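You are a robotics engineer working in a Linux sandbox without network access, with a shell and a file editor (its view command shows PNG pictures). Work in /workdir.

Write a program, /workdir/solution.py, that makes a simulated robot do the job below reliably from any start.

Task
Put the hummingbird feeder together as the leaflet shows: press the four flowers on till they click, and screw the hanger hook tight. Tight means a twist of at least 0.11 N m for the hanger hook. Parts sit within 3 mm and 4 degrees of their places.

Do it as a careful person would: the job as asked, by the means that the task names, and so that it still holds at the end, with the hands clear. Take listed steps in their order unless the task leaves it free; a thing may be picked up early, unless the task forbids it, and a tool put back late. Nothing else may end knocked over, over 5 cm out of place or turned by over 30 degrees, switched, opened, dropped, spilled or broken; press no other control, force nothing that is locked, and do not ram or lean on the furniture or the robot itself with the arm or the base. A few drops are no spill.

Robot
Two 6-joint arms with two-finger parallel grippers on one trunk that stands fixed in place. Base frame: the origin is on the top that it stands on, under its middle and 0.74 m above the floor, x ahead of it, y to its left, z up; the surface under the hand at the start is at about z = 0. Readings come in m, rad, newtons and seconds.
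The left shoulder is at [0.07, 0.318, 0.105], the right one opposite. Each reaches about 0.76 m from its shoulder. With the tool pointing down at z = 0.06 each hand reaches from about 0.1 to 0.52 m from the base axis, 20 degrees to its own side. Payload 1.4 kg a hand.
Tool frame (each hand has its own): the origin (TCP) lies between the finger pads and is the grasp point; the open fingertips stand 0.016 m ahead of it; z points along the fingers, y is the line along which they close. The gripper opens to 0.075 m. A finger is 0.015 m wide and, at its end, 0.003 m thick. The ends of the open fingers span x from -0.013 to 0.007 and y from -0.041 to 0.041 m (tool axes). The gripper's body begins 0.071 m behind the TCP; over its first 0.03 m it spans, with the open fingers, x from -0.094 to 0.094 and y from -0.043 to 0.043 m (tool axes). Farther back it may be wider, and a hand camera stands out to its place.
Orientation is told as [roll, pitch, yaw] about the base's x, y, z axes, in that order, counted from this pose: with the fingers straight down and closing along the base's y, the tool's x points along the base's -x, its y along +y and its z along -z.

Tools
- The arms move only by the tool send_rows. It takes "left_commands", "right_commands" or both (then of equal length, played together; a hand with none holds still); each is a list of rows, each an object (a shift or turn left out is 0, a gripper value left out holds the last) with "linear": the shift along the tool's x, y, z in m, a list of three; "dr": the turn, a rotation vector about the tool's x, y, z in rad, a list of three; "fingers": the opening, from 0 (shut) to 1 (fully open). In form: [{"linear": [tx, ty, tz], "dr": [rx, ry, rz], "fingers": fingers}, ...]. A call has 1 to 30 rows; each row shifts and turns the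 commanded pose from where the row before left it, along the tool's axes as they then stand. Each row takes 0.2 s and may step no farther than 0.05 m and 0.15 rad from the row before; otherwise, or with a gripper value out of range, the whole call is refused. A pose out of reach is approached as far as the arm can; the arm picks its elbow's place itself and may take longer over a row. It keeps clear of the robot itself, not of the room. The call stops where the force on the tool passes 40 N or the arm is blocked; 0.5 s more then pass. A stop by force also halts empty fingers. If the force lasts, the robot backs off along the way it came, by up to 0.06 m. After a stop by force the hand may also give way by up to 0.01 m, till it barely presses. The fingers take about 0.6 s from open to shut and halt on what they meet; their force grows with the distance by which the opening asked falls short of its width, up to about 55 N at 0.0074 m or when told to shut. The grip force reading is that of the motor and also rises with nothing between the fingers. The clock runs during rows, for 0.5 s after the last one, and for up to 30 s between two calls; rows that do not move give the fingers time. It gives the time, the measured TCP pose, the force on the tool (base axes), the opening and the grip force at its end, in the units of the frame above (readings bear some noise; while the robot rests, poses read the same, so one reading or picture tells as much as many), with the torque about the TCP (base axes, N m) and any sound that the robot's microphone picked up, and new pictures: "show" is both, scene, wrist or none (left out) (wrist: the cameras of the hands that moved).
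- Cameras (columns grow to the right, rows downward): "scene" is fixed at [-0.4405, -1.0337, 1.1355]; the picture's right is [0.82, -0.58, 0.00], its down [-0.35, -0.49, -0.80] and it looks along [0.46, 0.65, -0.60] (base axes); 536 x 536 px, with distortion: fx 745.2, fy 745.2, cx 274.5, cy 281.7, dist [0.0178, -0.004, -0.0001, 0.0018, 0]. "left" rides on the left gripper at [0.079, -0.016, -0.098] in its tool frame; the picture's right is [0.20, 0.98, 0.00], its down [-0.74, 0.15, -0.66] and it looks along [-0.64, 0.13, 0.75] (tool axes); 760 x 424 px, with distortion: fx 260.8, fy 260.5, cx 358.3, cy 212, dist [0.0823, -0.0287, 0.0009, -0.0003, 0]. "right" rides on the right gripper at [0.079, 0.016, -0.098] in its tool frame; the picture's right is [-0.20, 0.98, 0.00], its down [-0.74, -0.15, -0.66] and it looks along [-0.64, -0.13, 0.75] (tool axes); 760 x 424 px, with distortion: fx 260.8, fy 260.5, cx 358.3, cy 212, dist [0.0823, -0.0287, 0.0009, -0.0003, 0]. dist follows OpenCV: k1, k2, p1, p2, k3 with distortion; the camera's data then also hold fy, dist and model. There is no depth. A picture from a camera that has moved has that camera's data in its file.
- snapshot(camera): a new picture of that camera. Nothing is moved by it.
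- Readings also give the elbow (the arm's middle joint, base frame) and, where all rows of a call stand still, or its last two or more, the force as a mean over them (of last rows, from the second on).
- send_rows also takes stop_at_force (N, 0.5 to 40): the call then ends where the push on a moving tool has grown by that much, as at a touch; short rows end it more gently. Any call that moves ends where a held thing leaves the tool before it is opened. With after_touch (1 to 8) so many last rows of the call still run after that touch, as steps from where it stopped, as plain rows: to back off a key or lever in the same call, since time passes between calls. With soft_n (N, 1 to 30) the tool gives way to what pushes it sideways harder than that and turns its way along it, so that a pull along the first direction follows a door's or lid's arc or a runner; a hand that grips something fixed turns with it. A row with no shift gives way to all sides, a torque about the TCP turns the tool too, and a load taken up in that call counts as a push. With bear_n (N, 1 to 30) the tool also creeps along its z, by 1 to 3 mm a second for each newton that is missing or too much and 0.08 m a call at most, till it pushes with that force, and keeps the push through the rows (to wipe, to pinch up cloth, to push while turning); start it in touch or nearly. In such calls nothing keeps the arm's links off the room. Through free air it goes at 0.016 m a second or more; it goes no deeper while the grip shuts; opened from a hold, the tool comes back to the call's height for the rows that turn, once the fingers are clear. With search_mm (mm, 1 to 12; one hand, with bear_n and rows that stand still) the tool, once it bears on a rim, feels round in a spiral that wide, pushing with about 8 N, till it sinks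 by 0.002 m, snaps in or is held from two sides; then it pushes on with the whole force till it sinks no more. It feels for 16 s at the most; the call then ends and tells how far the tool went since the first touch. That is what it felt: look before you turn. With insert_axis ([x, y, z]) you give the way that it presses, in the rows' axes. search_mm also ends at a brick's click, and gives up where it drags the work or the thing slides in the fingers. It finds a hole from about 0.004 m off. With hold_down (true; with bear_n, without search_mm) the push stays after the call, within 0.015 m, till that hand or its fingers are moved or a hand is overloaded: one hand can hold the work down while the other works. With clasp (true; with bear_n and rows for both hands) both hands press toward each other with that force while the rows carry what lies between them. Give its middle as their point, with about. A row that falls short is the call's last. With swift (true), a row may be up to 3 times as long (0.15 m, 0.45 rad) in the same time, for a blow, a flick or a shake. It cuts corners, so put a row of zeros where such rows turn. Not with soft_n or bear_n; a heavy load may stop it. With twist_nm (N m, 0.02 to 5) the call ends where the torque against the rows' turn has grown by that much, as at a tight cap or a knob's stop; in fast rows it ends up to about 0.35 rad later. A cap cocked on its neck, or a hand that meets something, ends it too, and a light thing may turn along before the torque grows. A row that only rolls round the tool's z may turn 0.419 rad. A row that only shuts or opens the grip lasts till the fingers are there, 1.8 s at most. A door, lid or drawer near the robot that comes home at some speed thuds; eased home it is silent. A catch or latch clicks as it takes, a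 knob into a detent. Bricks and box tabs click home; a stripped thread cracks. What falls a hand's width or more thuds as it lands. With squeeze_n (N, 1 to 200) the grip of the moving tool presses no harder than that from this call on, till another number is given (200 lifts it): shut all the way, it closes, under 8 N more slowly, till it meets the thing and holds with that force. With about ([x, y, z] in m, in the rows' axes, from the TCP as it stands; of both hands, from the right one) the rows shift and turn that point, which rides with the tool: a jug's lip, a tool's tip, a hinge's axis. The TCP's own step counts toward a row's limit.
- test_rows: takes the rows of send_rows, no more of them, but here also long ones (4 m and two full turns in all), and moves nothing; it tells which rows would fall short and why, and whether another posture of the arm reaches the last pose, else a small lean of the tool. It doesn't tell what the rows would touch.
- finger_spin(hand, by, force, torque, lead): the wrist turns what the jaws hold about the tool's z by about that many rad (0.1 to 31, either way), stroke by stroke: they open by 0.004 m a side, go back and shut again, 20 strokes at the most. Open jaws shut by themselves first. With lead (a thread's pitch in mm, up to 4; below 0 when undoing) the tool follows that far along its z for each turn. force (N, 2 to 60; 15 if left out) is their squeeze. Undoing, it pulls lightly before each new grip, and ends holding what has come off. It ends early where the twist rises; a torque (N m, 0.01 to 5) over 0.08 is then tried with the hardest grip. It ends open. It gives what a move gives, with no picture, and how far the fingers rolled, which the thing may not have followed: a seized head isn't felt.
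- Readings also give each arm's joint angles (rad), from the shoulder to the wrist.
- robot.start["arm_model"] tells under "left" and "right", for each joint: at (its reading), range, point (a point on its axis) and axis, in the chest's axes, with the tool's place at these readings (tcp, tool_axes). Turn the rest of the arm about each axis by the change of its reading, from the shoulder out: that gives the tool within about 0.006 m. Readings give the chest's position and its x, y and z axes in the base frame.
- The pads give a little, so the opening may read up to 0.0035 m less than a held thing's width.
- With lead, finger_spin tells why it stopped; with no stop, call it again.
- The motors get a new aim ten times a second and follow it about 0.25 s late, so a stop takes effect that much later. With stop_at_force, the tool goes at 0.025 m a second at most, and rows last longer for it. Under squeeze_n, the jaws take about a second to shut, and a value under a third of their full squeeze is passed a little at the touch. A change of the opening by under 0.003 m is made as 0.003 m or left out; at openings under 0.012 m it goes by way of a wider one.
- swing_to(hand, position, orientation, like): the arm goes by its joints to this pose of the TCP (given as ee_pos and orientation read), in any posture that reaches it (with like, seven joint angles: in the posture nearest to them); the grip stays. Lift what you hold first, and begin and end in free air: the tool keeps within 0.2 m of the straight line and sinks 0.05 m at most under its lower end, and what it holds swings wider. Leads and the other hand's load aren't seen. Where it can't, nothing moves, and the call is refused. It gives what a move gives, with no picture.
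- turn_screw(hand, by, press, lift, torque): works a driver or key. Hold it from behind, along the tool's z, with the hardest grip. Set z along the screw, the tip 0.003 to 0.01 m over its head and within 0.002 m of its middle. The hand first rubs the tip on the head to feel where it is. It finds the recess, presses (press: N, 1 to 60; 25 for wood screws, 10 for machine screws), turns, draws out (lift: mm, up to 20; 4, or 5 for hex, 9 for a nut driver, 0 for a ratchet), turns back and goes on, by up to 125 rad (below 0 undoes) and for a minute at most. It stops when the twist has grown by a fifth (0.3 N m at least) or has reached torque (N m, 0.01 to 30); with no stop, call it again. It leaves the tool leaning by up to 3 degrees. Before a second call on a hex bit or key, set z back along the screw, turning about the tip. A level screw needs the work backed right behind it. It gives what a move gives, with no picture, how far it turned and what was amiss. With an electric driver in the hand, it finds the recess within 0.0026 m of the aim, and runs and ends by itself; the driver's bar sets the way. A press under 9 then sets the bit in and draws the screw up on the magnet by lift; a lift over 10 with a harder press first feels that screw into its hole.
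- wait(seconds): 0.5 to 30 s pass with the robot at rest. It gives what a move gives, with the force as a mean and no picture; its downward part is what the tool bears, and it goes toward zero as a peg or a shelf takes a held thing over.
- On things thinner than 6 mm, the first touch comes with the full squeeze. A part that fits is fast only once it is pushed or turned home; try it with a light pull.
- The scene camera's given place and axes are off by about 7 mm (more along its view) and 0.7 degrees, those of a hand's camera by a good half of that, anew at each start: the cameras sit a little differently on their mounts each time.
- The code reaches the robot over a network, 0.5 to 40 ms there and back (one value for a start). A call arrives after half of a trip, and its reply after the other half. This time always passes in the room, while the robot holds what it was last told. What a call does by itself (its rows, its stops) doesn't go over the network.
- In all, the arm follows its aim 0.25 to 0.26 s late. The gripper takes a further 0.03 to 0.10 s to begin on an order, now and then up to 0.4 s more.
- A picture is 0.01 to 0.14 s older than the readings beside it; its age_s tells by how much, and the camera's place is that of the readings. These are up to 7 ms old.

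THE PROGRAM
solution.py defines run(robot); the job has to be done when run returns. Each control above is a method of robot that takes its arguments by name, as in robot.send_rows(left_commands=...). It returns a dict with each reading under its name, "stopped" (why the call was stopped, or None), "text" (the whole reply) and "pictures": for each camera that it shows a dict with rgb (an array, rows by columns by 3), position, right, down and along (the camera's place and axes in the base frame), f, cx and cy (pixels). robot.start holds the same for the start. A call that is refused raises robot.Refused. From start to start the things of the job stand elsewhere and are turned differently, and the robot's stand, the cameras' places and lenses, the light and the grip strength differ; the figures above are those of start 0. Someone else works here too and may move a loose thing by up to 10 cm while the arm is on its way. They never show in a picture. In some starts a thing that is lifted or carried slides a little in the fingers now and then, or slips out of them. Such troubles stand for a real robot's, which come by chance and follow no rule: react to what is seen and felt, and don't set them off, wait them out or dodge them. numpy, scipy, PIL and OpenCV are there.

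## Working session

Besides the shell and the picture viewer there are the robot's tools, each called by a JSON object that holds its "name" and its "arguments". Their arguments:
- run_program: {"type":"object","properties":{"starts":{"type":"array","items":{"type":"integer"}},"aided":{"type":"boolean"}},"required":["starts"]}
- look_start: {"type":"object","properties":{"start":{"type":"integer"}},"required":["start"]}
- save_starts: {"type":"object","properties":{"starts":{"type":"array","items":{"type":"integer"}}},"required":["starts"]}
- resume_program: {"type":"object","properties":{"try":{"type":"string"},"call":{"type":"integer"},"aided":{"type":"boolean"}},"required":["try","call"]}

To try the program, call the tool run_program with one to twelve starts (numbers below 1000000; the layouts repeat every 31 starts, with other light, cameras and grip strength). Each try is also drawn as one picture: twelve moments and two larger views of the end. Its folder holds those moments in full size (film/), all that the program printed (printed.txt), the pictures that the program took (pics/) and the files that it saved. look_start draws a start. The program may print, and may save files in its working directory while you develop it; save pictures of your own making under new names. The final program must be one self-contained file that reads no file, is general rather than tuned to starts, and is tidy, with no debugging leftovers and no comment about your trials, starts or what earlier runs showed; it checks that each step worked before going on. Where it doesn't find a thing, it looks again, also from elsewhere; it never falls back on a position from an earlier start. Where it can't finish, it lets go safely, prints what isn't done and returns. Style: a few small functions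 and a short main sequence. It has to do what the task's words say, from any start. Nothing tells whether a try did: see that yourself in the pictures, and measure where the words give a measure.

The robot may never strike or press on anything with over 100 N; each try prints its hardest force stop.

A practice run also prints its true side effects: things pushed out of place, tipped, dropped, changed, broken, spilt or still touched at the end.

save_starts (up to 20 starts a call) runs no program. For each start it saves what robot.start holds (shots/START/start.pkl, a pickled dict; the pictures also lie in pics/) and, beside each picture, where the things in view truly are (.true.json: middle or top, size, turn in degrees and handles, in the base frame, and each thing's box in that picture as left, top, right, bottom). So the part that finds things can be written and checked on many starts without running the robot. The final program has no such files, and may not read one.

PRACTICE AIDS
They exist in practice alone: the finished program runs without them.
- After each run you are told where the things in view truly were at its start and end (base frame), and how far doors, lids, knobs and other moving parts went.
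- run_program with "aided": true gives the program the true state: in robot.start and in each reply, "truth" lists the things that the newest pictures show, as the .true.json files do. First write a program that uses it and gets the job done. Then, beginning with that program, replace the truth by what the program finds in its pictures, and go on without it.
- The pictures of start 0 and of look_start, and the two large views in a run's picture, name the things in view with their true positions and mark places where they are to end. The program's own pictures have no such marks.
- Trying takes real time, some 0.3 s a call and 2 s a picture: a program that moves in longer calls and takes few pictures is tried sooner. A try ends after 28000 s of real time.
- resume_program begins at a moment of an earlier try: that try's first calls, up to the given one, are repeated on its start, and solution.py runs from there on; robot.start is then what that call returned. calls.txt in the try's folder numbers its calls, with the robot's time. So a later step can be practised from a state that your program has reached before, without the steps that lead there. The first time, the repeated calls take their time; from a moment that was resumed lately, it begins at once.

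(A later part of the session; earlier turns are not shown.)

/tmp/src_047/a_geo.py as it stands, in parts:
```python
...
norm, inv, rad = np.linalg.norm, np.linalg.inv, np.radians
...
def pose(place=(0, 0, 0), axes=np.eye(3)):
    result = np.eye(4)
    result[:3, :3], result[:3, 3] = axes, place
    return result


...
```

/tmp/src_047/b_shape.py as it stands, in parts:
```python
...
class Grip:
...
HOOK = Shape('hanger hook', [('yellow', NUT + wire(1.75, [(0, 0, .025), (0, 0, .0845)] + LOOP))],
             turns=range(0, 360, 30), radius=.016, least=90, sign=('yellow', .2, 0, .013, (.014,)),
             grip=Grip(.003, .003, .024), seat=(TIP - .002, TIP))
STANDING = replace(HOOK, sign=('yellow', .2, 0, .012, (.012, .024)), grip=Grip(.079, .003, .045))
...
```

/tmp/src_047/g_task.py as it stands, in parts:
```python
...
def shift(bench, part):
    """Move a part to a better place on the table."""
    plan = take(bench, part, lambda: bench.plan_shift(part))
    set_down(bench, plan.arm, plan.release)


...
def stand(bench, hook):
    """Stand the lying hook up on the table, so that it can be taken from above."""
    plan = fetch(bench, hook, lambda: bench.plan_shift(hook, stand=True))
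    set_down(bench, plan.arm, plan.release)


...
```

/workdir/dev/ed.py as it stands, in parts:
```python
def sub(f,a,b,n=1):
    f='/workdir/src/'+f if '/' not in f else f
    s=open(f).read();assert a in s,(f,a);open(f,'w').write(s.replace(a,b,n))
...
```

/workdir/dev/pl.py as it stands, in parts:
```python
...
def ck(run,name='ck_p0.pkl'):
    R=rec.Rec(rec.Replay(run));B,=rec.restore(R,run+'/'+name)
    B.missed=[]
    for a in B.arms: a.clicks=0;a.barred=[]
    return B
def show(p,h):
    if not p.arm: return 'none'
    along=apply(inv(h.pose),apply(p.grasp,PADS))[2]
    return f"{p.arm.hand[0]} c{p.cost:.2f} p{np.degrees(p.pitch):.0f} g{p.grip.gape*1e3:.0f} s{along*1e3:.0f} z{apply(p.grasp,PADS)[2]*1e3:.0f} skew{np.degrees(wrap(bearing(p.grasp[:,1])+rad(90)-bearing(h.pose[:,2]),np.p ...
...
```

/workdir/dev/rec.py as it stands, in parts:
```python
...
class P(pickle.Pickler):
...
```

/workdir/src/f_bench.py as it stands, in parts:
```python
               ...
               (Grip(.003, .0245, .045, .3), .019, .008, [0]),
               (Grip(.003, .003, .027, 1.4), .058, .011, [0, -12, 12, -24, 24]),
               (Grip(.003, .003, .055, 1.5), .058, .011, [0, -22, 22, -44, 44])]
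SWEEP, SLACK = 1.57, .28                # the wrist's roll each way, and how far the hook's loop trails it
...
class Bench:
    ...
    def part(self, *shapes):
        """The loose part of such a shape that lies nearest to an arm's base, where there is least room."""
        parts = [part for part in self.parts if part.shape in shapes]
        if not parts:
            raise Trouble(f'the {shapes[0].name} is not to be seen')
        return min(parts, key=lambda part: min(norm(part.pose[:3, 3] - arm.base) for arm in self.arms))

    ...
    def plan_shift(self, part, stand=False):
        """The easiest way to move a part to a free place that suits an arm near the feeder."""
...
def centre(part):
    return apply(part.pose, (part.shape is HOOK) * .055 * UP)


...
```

```bash
cd /workdir/dev; python - <<'P'
from ed import sub
sub('f_bench.py',"""               (Grip(.003, .003, .027, 1.4), .058, .011, [0, -12, 12, -24, 24]),
               (Grip(.003, .003, .055, 1.5), .058, .011, [0, -22, 22, -44, 44])]""",
"""               (Grip(.003, .003, .055, 12), .058, .011, [0, -22, 22, -44, 44])]""")
P
cat > /tmp/cmp3.py <<'P'
import sys;sys.path.insert(0,'/workdir/dev')
from pl import *
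import core
def one(d):
    B=ck(d,'ck_p7.pkl');h=B.part(HOOK,STANDING);n=int(d.split('start')[1]);o=os.path.basename(d)+' L%d'%(n%31)
    base=min((a.base for a in B.arms),key=lambda b:norm(centre(h)-b))
    o+=' r%.3f'%norm(centre(h)-base)
    a=B.plan_shift(h);b=B.plan_shift(h,True);o+=f' shift {show(a,h)} | stand {show(b,h)}'
    if n%31==23:
        out=(centre(h)-base)*[1,1,0];out/=norm(out)
        for k in range(2):
            h.pose=pose(.009*out)@h.pose;o+='\n    +%d: '%(9*k+9)+show(B.plan_shift(h),h)+' | '+show(B.plan_shift(h,True),h)
    return o
if __name__=='__main__':
    import multiprocessing as mp
    R={}
    for d in sorted(glob.glob('/workdir/runs/03[7-9]_start*')+glob.glob('/workdir/runs/04*_start*')):
        if os.path.exists(d+'/ck_p7.pkl'):
            L=int(d.split('start')[1])%31
            R[(L,d if L in(12,23) and '/04' in d else '')]=d
    with mp.Pool(2) as P:
        for l in P.imap(one,[R[k] for k in sorted(R)]): print(l,flush=True)
P
time python /tmp/cmp3.py
```

```text
041_start186 L0 r0.283 shift l c0.56 p0 g45 s19 z19 skew0 el1.84 | stand r c1.31 p35 g24 s60 z17 skew0 el1.68
041_start187 L1 r0.172 shift l c0.32 p0 g24 s45 z11 skew0 el2.38 | stand l c0.27 p35 g24 s45 z14 skew0 el2.65
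046_start994 L2 r0.308 shift l c0.78 p0 g24 s75 z11 skew0 el1.93 | stand l c0.65 p35 g24 s75 z14 skew0 el2.11
038_start127 L3 r0.520 shift l c1.69 p20 g24 s45 z13 skew0 el1.06 | stand none
041_start190 L4 r0.185 shift l c0.58 p0 g24 s74 z11 skew-0 el2.38 | stand l c2.24 p35 g24 s74 z14 skew-0 el2.73
038_start129 L5 r0.440 shift l c0.44 p10 g24 s75 z12 skew0 el1.31 | stand l c0.28 p35 g24 s75 z14 skew0 el1.59
046_start998 L6 r0.232 shift l c0.29 p0 g24 s75 z18 skew0 el2.24 | stand l c0.22 p35 g24 s75 z21 skew0 el2.59
037_start100 L7 r0.173 shift l c0.35 p0 g24 s45 z16 skew0 el2.40 | stand l c0.37 p35 g24 s60 z19 skew0 el2.50
046_start1000 L8 r0.331 shift l c0.98 p0 g24 s75 z11 skew0 el1.91 | stand l c4.07 p35 g24 s45 z14 skew0 el1.75
038_start133 L9 r0.474 shift l c0.57 p10 g24 s74 z12 skew0 el1.07 | stand l c0.27 p35 g24 s74 z14 skew0 el1.53
038_start134 L10 r0.455 shift l c0.64 p10 g24 s45 z12 skew-0 el1.11 | stand l c4.46 p35 g24 s60 z14 skew-0 el1.39
039_start166 L11 r0.482 shift l c1.18 p20 g24 s75 z13 skew0 el1.10 | stand none
039_start167 L12 r0.660 shift l c35.16 p50 g55 s58 z15 skew-44 el0.89 | stand none
041_start198 L12 r0.659 shift l c33.56 p50 g55 s58 z15 skew-44 el0.90 | stand none
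044_start229 L12 r0.660 shift l c38.53 p50 g55 s58 z15 skew-44 el0.89 | stand none
046_start1004 L12 r0.659 shift l c35.98 p50 g55 s58 z15 skew-44 el0.88 | stand none
046_start1035 L12 r0.653 shift l c34.81 p50 g55 s58 z15 skew-44 el0.96 | stand none
046_start1066 L12 r0.661 shift l c39.29 p50 g55 s58 z15 skew-44 el0.87 | stand none
044_start230 L13 r0.233 shift l c0.32 p0 g24 s60 z15 skew0 el2.21 | stand l c0.31 p35 g24 s75 z18 skew0 el2.45
044_start231 L14 r0.309 shift l c0.34 p0 g24 s60 z11 skew-0 el2.04 | stand l c12.60 p35 g55 s57 z14 skew-22 el1.93
044_start232 L15 r0.208 shift l c0.28 p0 g24 s45 z15 skew-0 el2.31 | stand l c0.28 p35 g24 s60 z16 skew-0 el2.41
044_start233 L16 r0.517 shift l c0.61 p20 g24 s75 z13 skew0 el1.15 | stand l c0.20 p35 g24 s75 z14 skew0 el1.61
046_start1009 L17 r0.226 shift r c0.23 p0 g24 s45 z11 skew-0 el2.24 | stand r c0.26 p35 g24 s60 z14 skew-0 el2.37
046_start1010 L18 r0.295 shift l c0.52 p0 g24 s75 z11 skew0 el1.89 | stand l c17.67 p35 g55 s58 z14 skew44 el2.10
044_start236 L19 r0.280 shift l c3.50 p20 g24 s73 z13 skew0 el1.95 | stand l c4.80 p35 g24 s73 z14 skew0 el2.02
044_start237 L20 r0.288 shift l c0.36 p0 g24 s75 z11 skew0 el2.01 | stand l c4.12 p35 g24 s60 z15 skew0 el2.45
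044_start238 L21 r0.505 shift l c0.94 p20 g24 s45 z13 skew0 el1.03 | stand l c115.11 p35 g24 s74 z14 skew0 el1.26
044_start239 L22 r0.497 shift l c1.57 p20 g24 s45 z13 skew0 el1.21 | stand none
039_start178 L23 r0.599 shift l c6.44 p40 g24 s45 z15 skew0 el0.83 | stand l c5.78 p35 g24 s75 z14 skew0 el0.90
    +9: l c6.64 p40 g24 s60 z15 skew0 el0.88 | l c6.33 p35 g24 s75 z14 skew0 el0.78
    +18: l c7.27 p40 g24 s75 z15 skew0 el0.91 | none
044_start240 L23 r0.603 shift l c6.97 p40 g24 s59 z15 skew0 el0.92 | stand l c5.93 p35 g24 s74 z14 skew0 el0.84
    +9: l c6.41 p40 g24 s59 z15 skew0 el0.82 | l c20.55 p35 g55 s57 z14 skew-22 el0.73
    +18: l c7.26 p40 g24 s74 z15 skew0 el0.85 | none
046_start1015 L23 r0.597 shift l c6.48 p40 g24 s45 z15 skew0 el0.87 | stand l c5.21 p35 g24 s75 z14 skew0 el0.93
    +9: l c6.29 p40 g24 s60 z15 skew0 el0.91 | l c5.62 p35 g24 s75 z14 skew0 el0.82
    +18: l c6.75 p40 g24 s60 z15 skew0 el0.80 | none
046_start1046 L23 r0.598 shift l c5.77 p40 g24 s45 z15 skew0 el0.83 | stand l c5.25 p35 g24 s74 z14 skew0 el0.89
    +9: l c6.33 p40 g24 s60 z15 skew0 el0.87 | l c6.39 p35 g24 s74 z14 skew0 el0.77
    +18: l c7.33 p40 g24 s74 z15 skew0 el0.90 | none
046_start1077 L23 r0.600 shift l c6.81 p40 g24 s45 z15 skew0 el0.79 | stand l c6.31 p35 g24 s74 z14 skew0 el0.85
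    +9: l c6.67 p40 g24 s59 z15 skew0 el0.83 | l c19.29 p35 g55 s57 z14 skew-44 el0.72
    +18: l c7.51 p40 g24 s74 z15 skew0 el0.87 | none
039_start180 L25 r0.346 shift l c1.14 p-10 g24 s45 z12 skew0 el1.62 | stand l c15.47 p35 g55 s58 z14 skew-22 el1.67
039_start181 L26 r0.319 shift l c0.77 p0 g24 s75 z11 skew-0 el1.93 | stand l c0.76 p35 g24 s75 z14 skew-0 el1.85
038_start151 L27 r0.224 shift l c0.28 p0 g24 s75 z11 skew0 el2.28 | stand l c0.72 p35 g24 s74 z14 skew0 el2.57
046_start1020 L28 r0.262 shift r c0.34 p0 g24 s75 z11 skew0 el1.44 | stand r c0.29 p35 g24 s75 z14 skew0 el1.53
041_start215 L29 r0.336 shift l c0.92 p0 g24 s75 z11 skew0 el1.84 | stand r c0.68 p35 g24 s75 z14 skew0 el1.24
039_start185 L30 r0.529 shift l c0.98 p30 g24 s60 z14 skew0 el1.20 | stand l c0.38 p35 g24 s45 z14 skew0 el1.26
real	1m26.611s
user	2m42.923s
sys	0m1.970s
```

```bash
cd /workdir/dev; python - <<'P'
from ed import sub
sub('g_task.py','''    """Stand the lying hook up on the table, so that it can be taken from above."""
''','''    """Stand the lying hook up on the table, so that it can be taken from above; a far one is first brought nearer."""
    if min(norm(centre(hook) - arm.base) for arm in bench.arms) > .55:
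        shift(bench, hook)
''')
P
cd /workdir; bash dev/mk.sh; cp solution.py /tmp/final_v3.py; rm -rf /tmp/src_050; cp -r src /tmp/src_050; diff /tmp/final_v2.py solution.py
```

```text
 1669 10449 83135 solution.py
python3.13: No module named pyflakes
0
905,906c905
<                (Grip(.003, .003, .027, 1.4), .058, .011, [0, -12, 12, -24, 24]),
<                (Grip(.003, .003, .055, 1.5), .058, .011, [0, -22, 22, -44, 44])]
---
>                (Grip(.003, .003, .055, 12), .058, .011, [0, -22, 22, -44, 44])]
1401c1400,1402
<     """Stand the lying hook up on the table, so that it can be taken from above."""
---
>     """Stand the lying hook up on the table, so that it can be taken from above; a far one is first brought nearer."""
>     if min(norm(centre(hook) - arm.base) for arm in bench.arms) > .55:
>         shift(bench, hook)
```

{"name": "run_program", "arguments": {"starts": [364,395,273,274,275,276,277,278,279,280,281,282]}}

```text
start 364: the program ran to its end; ended at 1027 s after 651 calls; force stops 0; side effects: none; picture: runs/050_start364/film.png
truly, at the start (base frame, m): nectar dish middle [0.379, 0.207, 0.048], turned -97.0 degrees; perch ring middle [0.379, 0.422, 0.006], turned -1.0 degrees; feeder cover middle [0.396, 0.018, 0.015], turned 101.0 degrees; ant moat middle [0.208, 0.353, 0.013], turned 117.0 degrees; feeder flower middle [0.272, -0.041, 0.008], turned -176.0 degrees; feeder flower middle [0.204, -0.066, 0.008], turned 112.0 degrees; feeder flower middle [0.231, 0.133, 0.008], turned 147.0 degrees; feeder flower middle [0.095, 0.04, 0.008], turned -66.0 degrees; hanger hook middle [0.564, 0.593, 0.009], turned -29.0 degrees; feeder leaflet middle [0.624, 0.298, 0.133], turned -89.0 degrees; hook block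 middle [0.513, 0.595, 0.01], turned -54.0 degrees
truly, at the end (base frame, m): nectar dish middle [0.368, 0.201, 0.048], turned -112.0 degrees; perch ring middle [0.368, 0.201, 0.024], turned -73.0 degrees; feeder cover middle [0.367, 0.201, 0.05], turned 132.0 degrees; ant moat middle [0.367, 0.201, 0.077], turned 40.0 degrees; feeder flower middle [0.365, 0.153, 0.054], turned 163.0 degrees; feeder flower middle [0.415, 0.199, 0.054], turned 165.0 degrees; feeder flower middle [0.319, 0.203, 0.054], turned -177.0 degrees; feeder flower middle [0.37, 0.249, 0.054], turned 68.0 degrees; hanger hook middle [0.368, 0.201, 0.149], turned -76.0 degrees; feeder leaflet middle [0.624, 0.298, 0.133], turned -89.0 degrees
truly, parts that move: side window handle turns from 0 (shut) to 90 (open) degrees: 0 at the start, 0 to 0 on the way, 0 at the end
The feeder is put together.

start 395: the program ran to its end; ended at 1335 s after 829 calls; force stops 0; side effects: none; picture: runs/050_start395/film.png
truly, at the start (base frame, m): nectar dish middle [0.379, 0.207, 0.048], turned -97.0 degrees; perch ring middle [0.379, 0.422, 0.006], turned -1.0 degrees; feeder cover middle [0.396, 0.018, 0.015], turned 101.0 degrees; ant moat middle [0.208, 0.353, 0.013], turned 117.0 degrees; feeder flower middle [0.272, -0.041, 0.008], turned -176.0 degrees; feeder flower middle [0.204, -0.066, 0.008], turned 112.0 degrees; feeder flower middle [0.231, 0.133, 0.008], turned 147.0 degrees; feeder flower middle [0.095, 0.04, 0.008], turned -66.0 degrees; hanger hook middle [0.564, 0.593, 0.009], turned -29.0 degrees; feeder leaflet middle [0.624, 0.298, 0.133], turned -89.0 degrees; hook block middle [0.513, 0.595, 0.01], turned -54.0 degrees
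truly, at the end (base frame, m): nectar dish middle [0.364, 0.214, 0.048], turned -113.0 degrees; perch ring middle [0.364, 0.214, 0.024], turned -48.0 degrees; feeder cover middle [0.364, 0.214, 0.05], turned 121.0 degrees; ant moat middle [0.364, 0.214, 0.077], turned -20.0 degrees; feeder flower middle [0.352, 0.168, 0.054], turned 148.0 degrees; feeder flower middle [0.41, 0.203, 0.054], turned 154.0 degrees; feeder flower middle [0.317, 0.226, 0.054], turned 167.0 degrees; feeder flower middle [0.376, 0.261, 0.054], turned 20.0 degrees; hanger hook middle [0.364, 0.214, 0.149], turned -70.0 degrees; feeder leaflet middle [0.624, 0.298, 0.133], turned -89.0 degrees
truly, parts that move: side window handle turns from 0 (shut) to 90 (open) degrees: 0 at the start, 0 to 0 on the way, 0 at the end
Trouble: the feeder flower is not where it was.
The feeder is put together.

start 273: the program ran to its end; ended at 1274 s after 680 calls; force stops 0; side effects: none; picture: runs/050_start273/film.png
truly, at the start (base frame, m): nectar dish middle [0.363, 0.215, 0.048], turned -81.0 degrees; perch ring middle [0.227, 0.45, 0.006], turned 1.0 degrees; feeder cover middle [0.468, 0.005, 0.015], turned -76.0 degrees; ant moat middle [0.56, 0.614, 0.013], turned -74.0 degrees; feeder flower middle [0.136, 0.09, 0.008], turned 0.0 degrees; feeder flower middle [0.205, 0.232, 0.008], turned 95.0 degrees; feeder flower middle [0.307, -0.05, 0.008], turned 140.0 degrees; feeder flower middle [0.132, -0.024, 0.008], turned 14.0 degrees; hanger hook middle [0.219, 0.606, 0.011], turned 90.0 degrees; feeder leaflet middle [0.584, 0.33, 0.133], turned -91.0 degrees; hook block middle [0.395, 0.615, 0.01], turned -90.0 degrees
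truly, at the end (base frame, m): nectar dish middle [0.363, 0.215, 0.048], turned -81.0 degrees; perch ring middle [0.352, 0.217, 0.04], turned -92.0 degrees; feeder cover middle [0.468, 0.005, 0.015], turned -76.0 degrees; ant moat middle [0.56, 0.614, 0.013], turned -74.0 degrees; feeder flower middle [0.136, 0.09, 0.008], turned 0.0 degrees; feeder flower middle [0.205, 0.232, 0.008], turned 95.0 degrees; feeder flower middle [0.307, -0.05, 0.008], turned 140.0 degrees; feeder flower middle [0.132, -0.024, 0.008], turned 14.0 degrees; feeder leaflet middle [0.584, 0.33, 0.133], turned -91.0 degrees; hook block middle [0.395, 0.615, 0.01], turned -90.0 degrees
truly, parts that move: side window handle turns from 0 (shut) to 90 (open) degrees: 0 at the start, 0 to 0 on the way, 0 at the end
Trouble: the left arm was stopped: stopped in row 8 (left hand): the held thing left the tool; the commanded pose is now the measured one.
Trouble: the perch ring is not where it was.
Trouble: the perch ring is not where it was.
Trouble: the perch ring is not where it was.
Trouble: the perch ring is not where it was.
Not done: fitting the perch ring, fitting the feeder cover, fitting the feeder flower, fitting the feeder flower, fitting the feeder flower, fitting the feeder flower, fitting the ant moat, fitting the hanger hook, screwing the hook tight

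start 274: the program ran to its end; ended at 926 s after 602 calls; force stops 0; side effects: none; picture: runs/050_start274/film.png
truly, at the start (base frame, m): nectar dish middle [0.309, 0.216, 0.048], turned -90.0 degrees; perch ring middle [0.226, 0.443, 0.006], turned 94.0 degrees; feeder cover middle [0.343, 0.035, 0.015], turned -82.0 degrees; ant moat middle [0.17, 0.597, 0.013], turned 7.0 degrees; feeder flower middle [0.171, 0.132, 0.008], turned 94.0 degrees; feeder flower middle [0.304, -0.154, 0.008], turned -116.0 degrees; feeder flower middle [0.16, 0.033, 0.008], turned 120.0 degrees; feeder flower middle [0.443, -0.088, 0.008], turned -133.0 degrees; hanger hook middle [0.298, 0.523, 0.011], turned 46.0 degrees; feeder leaflet middle [0.621, 0.305, 0.133], turned -91.0 degrees; hook block middle [0.395, 0.615, 0.01], turned -90.0 degrees
truly, at the end (base frame, m): nectar dish middle [0.296, 0.235, 0.048], turned -134.0 degrees; perch ring middle [0.295, 0.237, 0.024], turned -29.0 degrees; feeder cover middle [0.295, 0.236, 0.05], turned -164.0 degrees; ant moat middle [0.296, 0.235, 0.077], turned -147.0 degrees; feeder flower middle [0.337, 0.213, 0.054], turned 106.0 degrees; feeder flower middle [0.253, 0.259, 0.054], turned -96.0 degrees; feeder flower middle [0.272, 0.194, 0.054], turned 62.0 degrees; feeder flower middle [0.319, 0.279, 0.054], turned 40.0 degrees; hanger hook middle [0.296, 0.235, 0.149], turned -107.0 degrees; hook block middle [0.395, 0.615, 0.01], turned -90.0 degrees; feeder leaflet middle [0.621, 0.305, 0.133], turned -91.0 degrees
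The feeder is put together.

start 275: the program ran to its end; ended at 974 s after 653 calls; force stops 0; side effects: none; picture: runs/050_start275/film.png
truly, at the start (base frame, m): nectar dish middle [0.317, 0.13, 0.048], turned 165.0 degrees; perch ring middle [0.233, 0.353, 0.006], turned -96.0 degrees; feeder cover middle [0.331, -0.151, 0.015], turned 80.0 degrees; ant moat middle [0.31, 0.615, 0.013], turned 161.0 degrees; feeder flower middle [0.164, 0.134, 0.008], turned 122.0 degrees; feeder flower middle [0.461, 0.001, 0.008], turned 63.0 degrees; feeder flower middle [0.219, -0.004, 0.008], turned -29.0 degrees; feeder flower middle [0.137, -0.014, 0.008], turned 67.0 degrees; hanger hook middle [0.316, 0.393, 0.015], turned -180.0 degrees; feeder leaflet middle [0.603, 0.189, 0.133], turned -92.0 degrees; hook block middle [0.395, 0.515, 0.01], turned -90.0 degrees; yellow plant label middle [0.441, 0.7, 0.03], turned -90.0 degrees; purple pot middle [0.352, 0.712, 0.037], turned -90.0 degrees; blue pot middle [0.265, 0.712, 0.037], turned -90.0 degrees
truly, at the end (base frame, m): nectar dish middle [0.31, 0.159, 0.048], turned 119.0 degrees; perch ring middle [0.311, 0.159, 0.024], turned 123.0 degrees; feeder cover middle [0.311, 0.159, 0.05], turned 94.0 degrees; ant moat middle [0.311, 0.159, 0.077], turned 42.0 degrees; feeder flower middle [0.347, 0.127, 0.054], turned 103.0 degrees; feeder flower middle [0.275, 0.19, 0.054], turned 22.0 degrees; feeder flower middle [0.279, 0.122, 0.054], turned -40.0 degrees; feeder flower middle [0.343, 0.194, 0.054], turned -93.0 degrees; hanger hook middle [0.31, 0.159, 0.149], turned -101.0 degrees; hook block middle [0.395, 0.515, 0.01], turned -90.0 degrees; blue pot middle [0.265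, 0.712, 0.037], turned -90.0 degrees; feeder leaflet middle [0.603, 0.189, 0.133], turned -92.0 degrees; purple pot middle [0.352, 0.712, 0.037], turned -90.0 degrees
The feeder is put together.

start 276: the program ran to its end; ended at 984 s after 651 calls; force stops 0; side effects: none; picture: runs/050_start276/film.png
truly, at the start (base frame, m): nectar dish middle [0.385, -0.332, 0.048], turned 74.0 degrees; perch ring middle [0.326, -0.043, 0.006], turned -98.0 degrees; feeder cover middle [0.119, -0.499, 0.015], turned -24.0 degrees; ant moat middle [0.281, 0.229, 0.013], turned 95.0 degrees; feeder flower middle [0.335, -0.488, 0.008], turned -132.0 degrees; feeder flower middle [0.134, -0.238, 0.008], turned -83.0 degrees; feeder flower middle [0.164, -0.647, 0.008], turned 98.0 degrees; feeder flower middle [0.262, -0.364, 0.008], turned 89.0 degrees; hanger hook middle [0.218, 0.086, 0.009], turned 56.0 degrees; yellow plant label middle [0.441, 0.3, 0.03], turned -90.0 degrees; purple pot middle [0.352, 0.312, 0.037], turned -90.0 degrees; pink plant label middle [0.439, 0.34, 0.03], turned -90.0 degrees; purple plant label middle [0.439, 0.38, 0.03], turned -90.0 degrees; label stand middle [0.44, 0.36, 0.011], turned -90.0 degrees; yellow pot middle [0.352, 0.4, 0.037], turned -90.0 degrees; blue plant label middle [0.439, 0.42, 0.03], turned -90.0 degrees
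truly, at the end (base frame, m): nectar dish middle [0.358, -0.316, 0.048], turned 38.0 degrees; perch ring middle [0.358, -0.316, 0.024], turned 160.0 degrees; feeder cover middle [0.357, -0.315, 0.05], turned 11.0 degrees; ant moat middle [0.358, -0.315, 0.077], turned -59.0 degrees; feeder flower middle [0.317, -0.288, 0.054], turned -114.0 degrees; feeder flower middle [0.384, -0.275, 0.054], turned -14.0 degrees; feeder flower middle [0.33, -0.354, 0.054], turned 69.0 degrees; feeder flower middle [0.397, -0.342, 0.054], turned 56.0 degrees; hanger hook middle [0.358, -0.316, 0.149], turned -57.0 degrees; blue pot middle [0.265, 0.312, 0.037], turned -90.0 degrees; pink pot middle [0.265, 0.4, 0.037], turned -90.0 degrees; purple pot middle [0.352, 0.312, 0.037], turned -90.0 degrees; yellow pot middle [0.352, 0.4, 0.037], turned -90.0 degrees; pink plant label middle [0.439, 0.34, 0.03], turned -90.0 degrees; purple plant label middle [0.439, 0.38, 0.03], turned -90.0 degrees; yellow plant label middle [0.441, 0.3, 0.03], turned -90.0 degrees
The feeder is put together.

start 277: the program ran to its end; ended at 937 s after 614 calls; force stops 0; side effects: none; picture: runs/050_start277/film.png
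truly, at the start (base frame, m): nectar dish middle [0.307, -0.22, 0.048], turned 62.0 degrees; perch ring middle [0.308, 0.002, 0.006], turned -87.0 degrees; feeder cover middle [0.411, -0.469, 0.015], turned 3.0 degrees; ant moat middle [0.065, -0.089, 0.013], turned -171.0 degrees; feeder flower middle [0.148, -0.248, 0.008], turned -89.0 degrees; feeder flower middle [0.174, -0.451, 0.008], turned 106.0 degrees; feeder flower middle [0.103, -0.536, 0.008], turned 165.0 degrees; feeder flower middle [0.294, -0.484, 0.008], turned 34.0 degrees; hanger hook middle [0.367, 0.19, 0.011], turned -42.0 degrees; yellow plant label middle [0.391, 0.35, 0.03], turned -90.0 degrees; pink plant label middle [0.389, 0.39, 0.03], turned -90.0 degrees; purple pot middle [0.302, 0.362, 0.037], turned -90.0 degrees; hook block middle [0.416, 0.186, 0.01], turned -102.0 degrees; purple plant label middle [0.389, 0.43, 0.03], turned -90.0 degrees; label stand middle [0.39, 0.41, 0.011], turned -90.0 degrees; blue plant label middle [0.389, 0.47, 0.03], turned -90.0 degrees
truly, at the end (base frame, m): nectar dish middle [0.28, -0.231, 0.048], turned 25.0 degrees; perch ring middle [0.28, -0.232, 0.024], turned -117.0 degrees; feeder cover middle [0.28, -0.232, 0.05], turned 63.0 degrees; ant moat middle [0.28, -0.232, 0.077], turned 118.0 degrees; feeder flower middle [0.326, -0.217, 0.054], turned -25.0 degrees; feeder flower middle [0.294, -0.277, 0.054], turned 101.0 degrees; feeder flower middle [0.234, -0.246, 0.054], turned -9.0 degrees; feeder flower middle [0.266, -0.186, 0.054], turned 41.0 degrees; hanger hook middle [0.28, -0.231, 0.149], turned 110.0 degrees; blue pot middle [0.215, 0.362, 0.037], turned -90.0 degrees; feeder leaflet middle [0.549, -0.11, 0.133],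 turned -89.0 degrees
The feeder is put together.

start 278: the program ran to its end; ended at 963 s after 630 calls; force stops 0; side effects: none; picture: runs/050_start278/film.png
truly, at the start (base frame, m): nectar dish middle [0.343, 0.205, 0.048], turned -108.0 degrees; perch ring middle [0.307, 0.438, 0.006], turned -85.0 degrees; feeder cover middle [0.464, -0.05, 0.015], turned -47.0 degrees; ant moat middle [0.531, 0.594, 0.013], turned -49.0 degrees; feeder flower middle [0.196, 0.193, 0.008], turned -145.0 degrees; feeder flower middle [0.49, 0.269, 0.008], turned 21.0 degrees; feeder flower middle [0.057, 0.074, 0.008], turned 5.0 degrees; feeder flower middle [0.071, -0.091, 0.008], turned -56.0 degrees; hanger hook middle [0.428, 0.686, 0.011], turned -73.0 degrees; blue pot middle [0.265, 0.812, 0.037], turned -90.0 degrees; hook block middle [0.395, 0.615, 0.01], turned -90.0 degrees; purple pot middle [0.352, 0.812, 0.037], turned -90.0 degrees; pink pot middle [0.265, 0.9, 0.037], turned -90.0 degrees; yellow plant label middle [0.441, 0.8, 0.03], turned -90.0 degrees; yellow pot middle [0.352, 0.9, 0.037], turned -90.0 degrees; pink plant label middle [0.439, 0.84, 0.03], turned -90.0 degrees
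truly, at the end (base frame, m): nectar dish middle [0.229, 0.063, 0.048], turned -168.0 degrees; perch ring middle [0.229, 0.063, 0.024], turned 171.0 degrees; feeder cover middle [0.229, 0.063, 0.05], turned -18.0 degrees; ant moat middle [0.229, 0.063, 0.077], turned -138.0 degrees; feeder flower middle [0.207, 0.106, 0.054], turned -120.0 degrees; feeder flower middle [0.186, 0.041, 0.054], turned -140.0 degrees; feeder flower middle [0.251, 0.02, 0.054], turned -80.0 degrees; feeder flower middle [0.272, 0.085, 0.054], turned -33.0 degrees; hanger hook middle [0.229, 0.063, 0.149], turned 90.0 degrees; hook block middle [0.395, 0.615, 0.01], turned -90.0 degrees; feeder leaflet middle [0.621, 0.295, 0.133], turned -90.0 degrees
The feeder is put together.

start 279: the program ran to its end; ended at 1197 s after 759 calls; force stops 0; side effects: none; picture: runs/050_start279/film.png
truly, at the start (base frame, m): nectar dish middle [0.377, 0.218, 0.048], turned 145.0 degrees; perch ring middle [0.338, 0.47, 0.006], turned -88.0 degrees; feeder cover middle [0.48, -0.08, 0.015], turned 178.0 degrees; ant moat middle [0.181, 0.349, 0.013], turned 2.0 degrees; feeder flower middle [0.213, 0.255, 0.008], turned -163.0 degrees; feeder flower middle [0.177, 0.188, 0.008], turned -66.0 degrees; feeder flower middle [0.193, -0.134, 0.008], turned -8.0 degrees; feeder flower middle [0.368, 0.082, 0.008], turned -72.0 degrees; hanger hook middle [0.359, 0.55, 0.019], turned 76.0 degrees; blue pot middle [0.265, 0.812, 0.037], turned -90.0 degrees; hook block middle [0.395, 0.615, 0.01], turned -90.0 degrees; purple pot middle [0.352, 0.812, 0.037], turned -90.0 degrees; pink pot middle [0.265, 0.9, 0.037], turned -90.0 degrees; yellow plant label middle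 [0.441, 0.8, 0.03], turned -90.0 degrees; yellow pot middle [0.352, 0.9, 0.037], turned -90.0 degrees; pink plant label middle [0.439, 0.84, 0.03], turned -90.0 degrees
truly, at the end (base frame, m): nectar dish middle [0.3, 0.217, 0.048], turned 125.0 degrees; perch ring middle [0.299, 0.217, 0.024], turned -142.0 degrees; feeder cover middle [0.3, 0.217, 0.05], turned 135.0 degrees; ant moat middle [0.299, 0.217, 0.077], turned 100.0 degrees; feeder flower middle [0.3, 0.169, 0.054], turned 109.0 degrees; feeder flower middle [0.347, 0.217, 0.054], turned -137.0 degrees; feeder flower middle [0.252, 0.217, 0.054], turned 68.0 degrees; feeder flower middle [0.299, 0.265, 0.054], turned 87.0 degrees; hanger hook middle [0.3, 0.217, 0.149], turned 117.0 degrees; hook block middle [0.395, 0.615, 0.01], turned -90.0 degrees; feeder leaflet middle [0.61, 0.303, 0.133], turned -90.0 degrees
Trouble: the left arm was stopped: stopped in row 6 (left hand): the held thing left the tool; the commanded pose is now the measured one.
The feeder is put together.

start 280: the program ran to its end; ended at 859 s after 556 calls; force stops 0; side effects: none; picture: runs/050_start280/film.png
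truly, at the start (base frame, m): nectar dish middle [0.197, -0.005, 0.048], turned -108.0 degrees; perch ring middle [0.371, 0.234, 0.006], turned -89.0 degrees; feeder cover middle [0.465, -0.269, 0.015], turned 109.0 degrees; ant moat middle [0.209, 0.234, 0.013], turned -78.0 degrees; feeder flower middle [0.224, -0.136, 0.008], turned 11.0 degrees; feeder flower middle [0.276, -0.308, 0.008], turned 105.0 degrees; feeder flower middle [0.33, -0.02, 0.008], turned 179.0 degrees; feeder flower middle [0.446, -0.069, 0.008], turned 11.0 degrees; hanger hook middle [0.222, 0.371, 0.011], turned -17.0 degrees; hook block middle [0.395, 0.415, 0.01], turned -90.0 degrees; feeder leaflet middle [0.594, 0.099, 0.133], turned -88.0 degrees; yellow plant label middle [0.441, 0.6, 0.03], turned -90.0 degrees; purple pot middle [0.352, 0.612, 0.037], turned -90.0 degrees; pink plant label middle [0.439, 0.64, 0.03], turned -90.0 degrees; label stand middle [0.44, 0.66, 0.011], turned -90.0 degrees; purple plant label middle [0.439, 0.68, 0.03], turned -90.0 degrees
truly, at the end (base frame, m): nectar dish middle [0.19, 0.011, 0.048], turned -117.0 degrees; perch ring middle [0.19, 0.01, 0.024], turned -131.0 degrees; feeder cover middle [0.19, 0.011, 0.05], turned -174.0 degrees; ant moat middle [0.19, 0.011, 0.077], turned -88.0 degrees; feeder flower middle [0.16, -0.026, 0.054], turned -52.0 degrees; feeder flower middle [0.22, 0.049, 0.054], turned 170.0 degrees; feeder flower middle [0.227, -0.019, 0.054], turned 167.0 degrees; feeder flower middle [0.153, 0.042, 0.054], turned 128.0 degrees; hanger hook middle [0.19, 0.011, 0.149], turned -118.0 degrees; hook block middle [0.395, 0.415, 0.01], turned -90.0 degrees; blue pot middle [0.265, 0.612, 0.037], turned -90.0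 degrees; purple pot middle [0.352, 0.612, 0.037], turned -90.0 degrees; yellow plant label middle [0.441, 0.6, 0.03], turned -90.0 degrees; pink plant label middle [0.439, 0.64, 0.03], turned -90.0 degrees; pink pot middle [0.265, 0.7, 0.037], turned -90.0 degrees; yellow pot middle [0.352, 0.7, 0.037], turned -90.0 degrees
The feeder is put together.

start 281: the program ran to its end; ended at 994 s after 646 calls; force stops 0; side effects: none; picture: runs/050_start281/film.png
truly, at the start (base frame, m): nectar dish middle [0.168, 0.067, 0.048], turned -114.0 degrees; perch ring middle [0.303, 0.4, 0.006], turned -87.0 degrees; feeder cover middle [0.475, -0.063, 0.015], turned 7.0 degrees; ant moat middle [0.367, 0.64, 0.013], turned 11.0 degrees; feeder flower middle [0.398, -0.181, 0.008], turned -32.0 degrees; feeder flower middle [0.145, 0.227, 0.008], turned 84.0 degrees; feeder flower middle [0.3, -0.037, 0.008], turned 26.0 degrees; feeder flower middle [0.192, -0.124, 0.008], turned -75.0 degrees; hanger hook middle [0.282, 0.329, 0.014], turned -167.0 degrees; feeder leaflet middle [0.581, 0.257, 0.133], turned -93.0 degrees; hook block middle [0.395, 0.565, 0.01], turned -90.0 degrees
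truly, at the end (base frame, m): nectar dish middle [0.227, 0.11, 0.048], turned -119.0 degrees; perch ring middle [0.227, 0.111, 0.024], turned 165.0 degrees; feeder cover middle [0.226, 0.111, 0.05], turned 29.0 degrees; ant moat middle [0.227, 0.11, 0.077], turned -141.0 degrees; feeder flower middle [0.18, 0.124, 0.054], turned 48.0 degrees; feeder flower middle [0.213, 0.065, 0.054], turned -19.0 degrees; feeder flower middle [0.24, 0.157, 0.054], turned -28.0 degrees; feeder flower middle [0.273, 0.097, 0.054], turned -28.0 degrees; hanger hook middle [0.227, 0.11, 0.149], turned -109.0 degrees; hook block middle [0.395, 0.565, 0.01], turned -90.0 degrees; feeder leaflet middle [0.581, 0.257, 0.133], turned -93.0 degrees
The feeder is put together.

start 282: the program ran to its end; ended at 1084 s after 723 calls; force stops 0; side effects: none; picture: runs/050_start282/film.png
truly, at the start (base frame, m): nectar dish middle [0.375, 0.138, 0.048], turned -131.0 degrees; perch ring middle [0.512, 0.274, 0.006], turned 134.0 degrees; feeder cover middle [0.224, 0.041, 0.015], turned 35.0 degrees; ant moat middle [0.484, 0.507, 0.013], turned -83.0 degrees; feeder flower middle [0.414, 0.013, 0.008], turned -112.0 degrees; feeder flower middle [0.157, 0.201, 0.008], turned 13.0 degrees; feeder flower middle [0.065, -0.068, 0.008], turned -178.0 degrees; hanger hook middle [0.591, 0.384, 0.009], turned 90.0 degrees; hook block middle [0.674, 0.363, 0.01], turned -139.0 degrees; feeder leaflet middle [0.582, -0.003, 0.133], turned -135.0 degrees; blue pot middle [0.691, 0.599, 0.037], turned -135.0 degrees
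truly, at the end (base frame, m): nectar dish middle [0.298, 0.198, 0.048], turned -179.0 degrees; perch ring middle [0.298, 0.198, 0.024], turned 28.0 degrees; feeder cover middle [0.299, 0.198, 0.05], turned -19.0 degrees; ant moat middle [0.299, 0.198, 0.077], turned 160.0 degrees; feeder flower middle [0.278, 0.242, 0.054], turned 108.0 degrees; feeder flower middle [0.32, 0.155, 0.054], turned 53.0 degrees; feeder flower middle [0.255, 0.177, 0.054], turned -106.0 degrees; feeder flower middle [0.342, 0.219, 0.054], turned -126.0 degrees; hanger hook middle [0.298, 0.198, 0.149], turned 86.0 degrees
truly, parts that move: side window handle turns from 0 (shut) to 90 (open) degrees: 0 at the start, 0 to 0 on the way, 0 at the end
The feeder is put together.
```

```bash
cd /workdir; ls runs/050_start273/film runs/050_start273/pics | head -60; grep -n "left the tool" runs/050_start273/calls.txt | cut -c1-200; wc -l runs/050_start273/calls.txt; sed -n 20,75p runs/050_start273/calls.txt | cut -c1-160; python - <<'P'
from PIL import Image
import glob
ims=[Image.open(f'/workdir/runs/050_start{n}/film.png') for n in (364,395,274,275,276,277,278,279,280,281,282)]
print(ims[0].size)
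P
```

```text
runs/050_start273/film:
00_0s.png
01_43s.png
02_67s.png
03_103s.png
04_185s.png
05_265s.png
06_360s.png
07_529s.png
08_743s.png
09_979s.png
10_1092s.png
11_1274s.png

runs/050_start273/pics:
000_left.json
000_left.png
000_right.json
000_right.png
000_scene.json
000_scene.png
010_left.json
010_left.png
013_left.json
013_left.png
018_left.json
018_left.png
023_left.json
023_left.png
026_left.json
026_left.png
033_left.json
033_left.png
036_left.json
036_left.png
041_left.json
041_left.png
047_left.json
047_left.png
054_right.json
054_right.png
057_right.json
057_right.png
062_right.json
062_right.png
068_right.json
068_right.png
072_right.json
072_right.png
079_right.json
079_right.png
083_right.json
083_right.png
087_right.json
087_right.png
093_right.json
093_right.png
103_left.json
103_left.png
112_left.json
680 runs/050_start273/calls.txt
20 30.5 s send_rows
21 31.5 s wait
22 31.5 s snapshot
23 38.1 s send_rows
24 41.2 s send_rows
25 42.2 s wait
26 43.3 s wait
27 43.3 s snapshot
28 45.6 s send_rows
29 46.7 s wait
30 46.7 s snapshot
31 49.1 s send_rows
32 50.1 s wait
33 51.1 s wait
34 51.1 s snapshot
35 53.5 s send_rows
36 54.5 s wait
37 55.5 s wait
38 56.5 s wait
39 56.6 s snapshot
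40 60.5 s send_rows
41 67.2 s send_rows
42 68.0 s send_rows
43 69.0 s wait
44 69.0 s snapshot
45 71.2 s send_rows
46 72.2 s wait
47 72.2 s snapshot
48 74.3 s send_rows
49 75.4 s wait
50 76.4 s wait
51 76.4 s snapshot
52 78.6 s send_rows
53 79.6 s wait
54 80.6 s wait
55 81.6 s wait
56 81.7 s snapshot
57 83.8 s send_rows
58 84.8 s wait
59 84.8 s snapshot
60 91.4 s send_rows
61 94.5 s send_rows
62 95.6 s wait
63 96.6 s wait
64 96.6 s snapshot
65 99.0 s send_rows
66 100.0 s wait
67 101.0 s wait
68 101.0 s snapshot
69 103.4 s send_rows
70 104.4 s wait
71 104.4 s snapshot
72 106.8 s send_rows
73 107.8 s wait
74 108.8 s wait
75 109.8 s wait
(1280, 1000)
```

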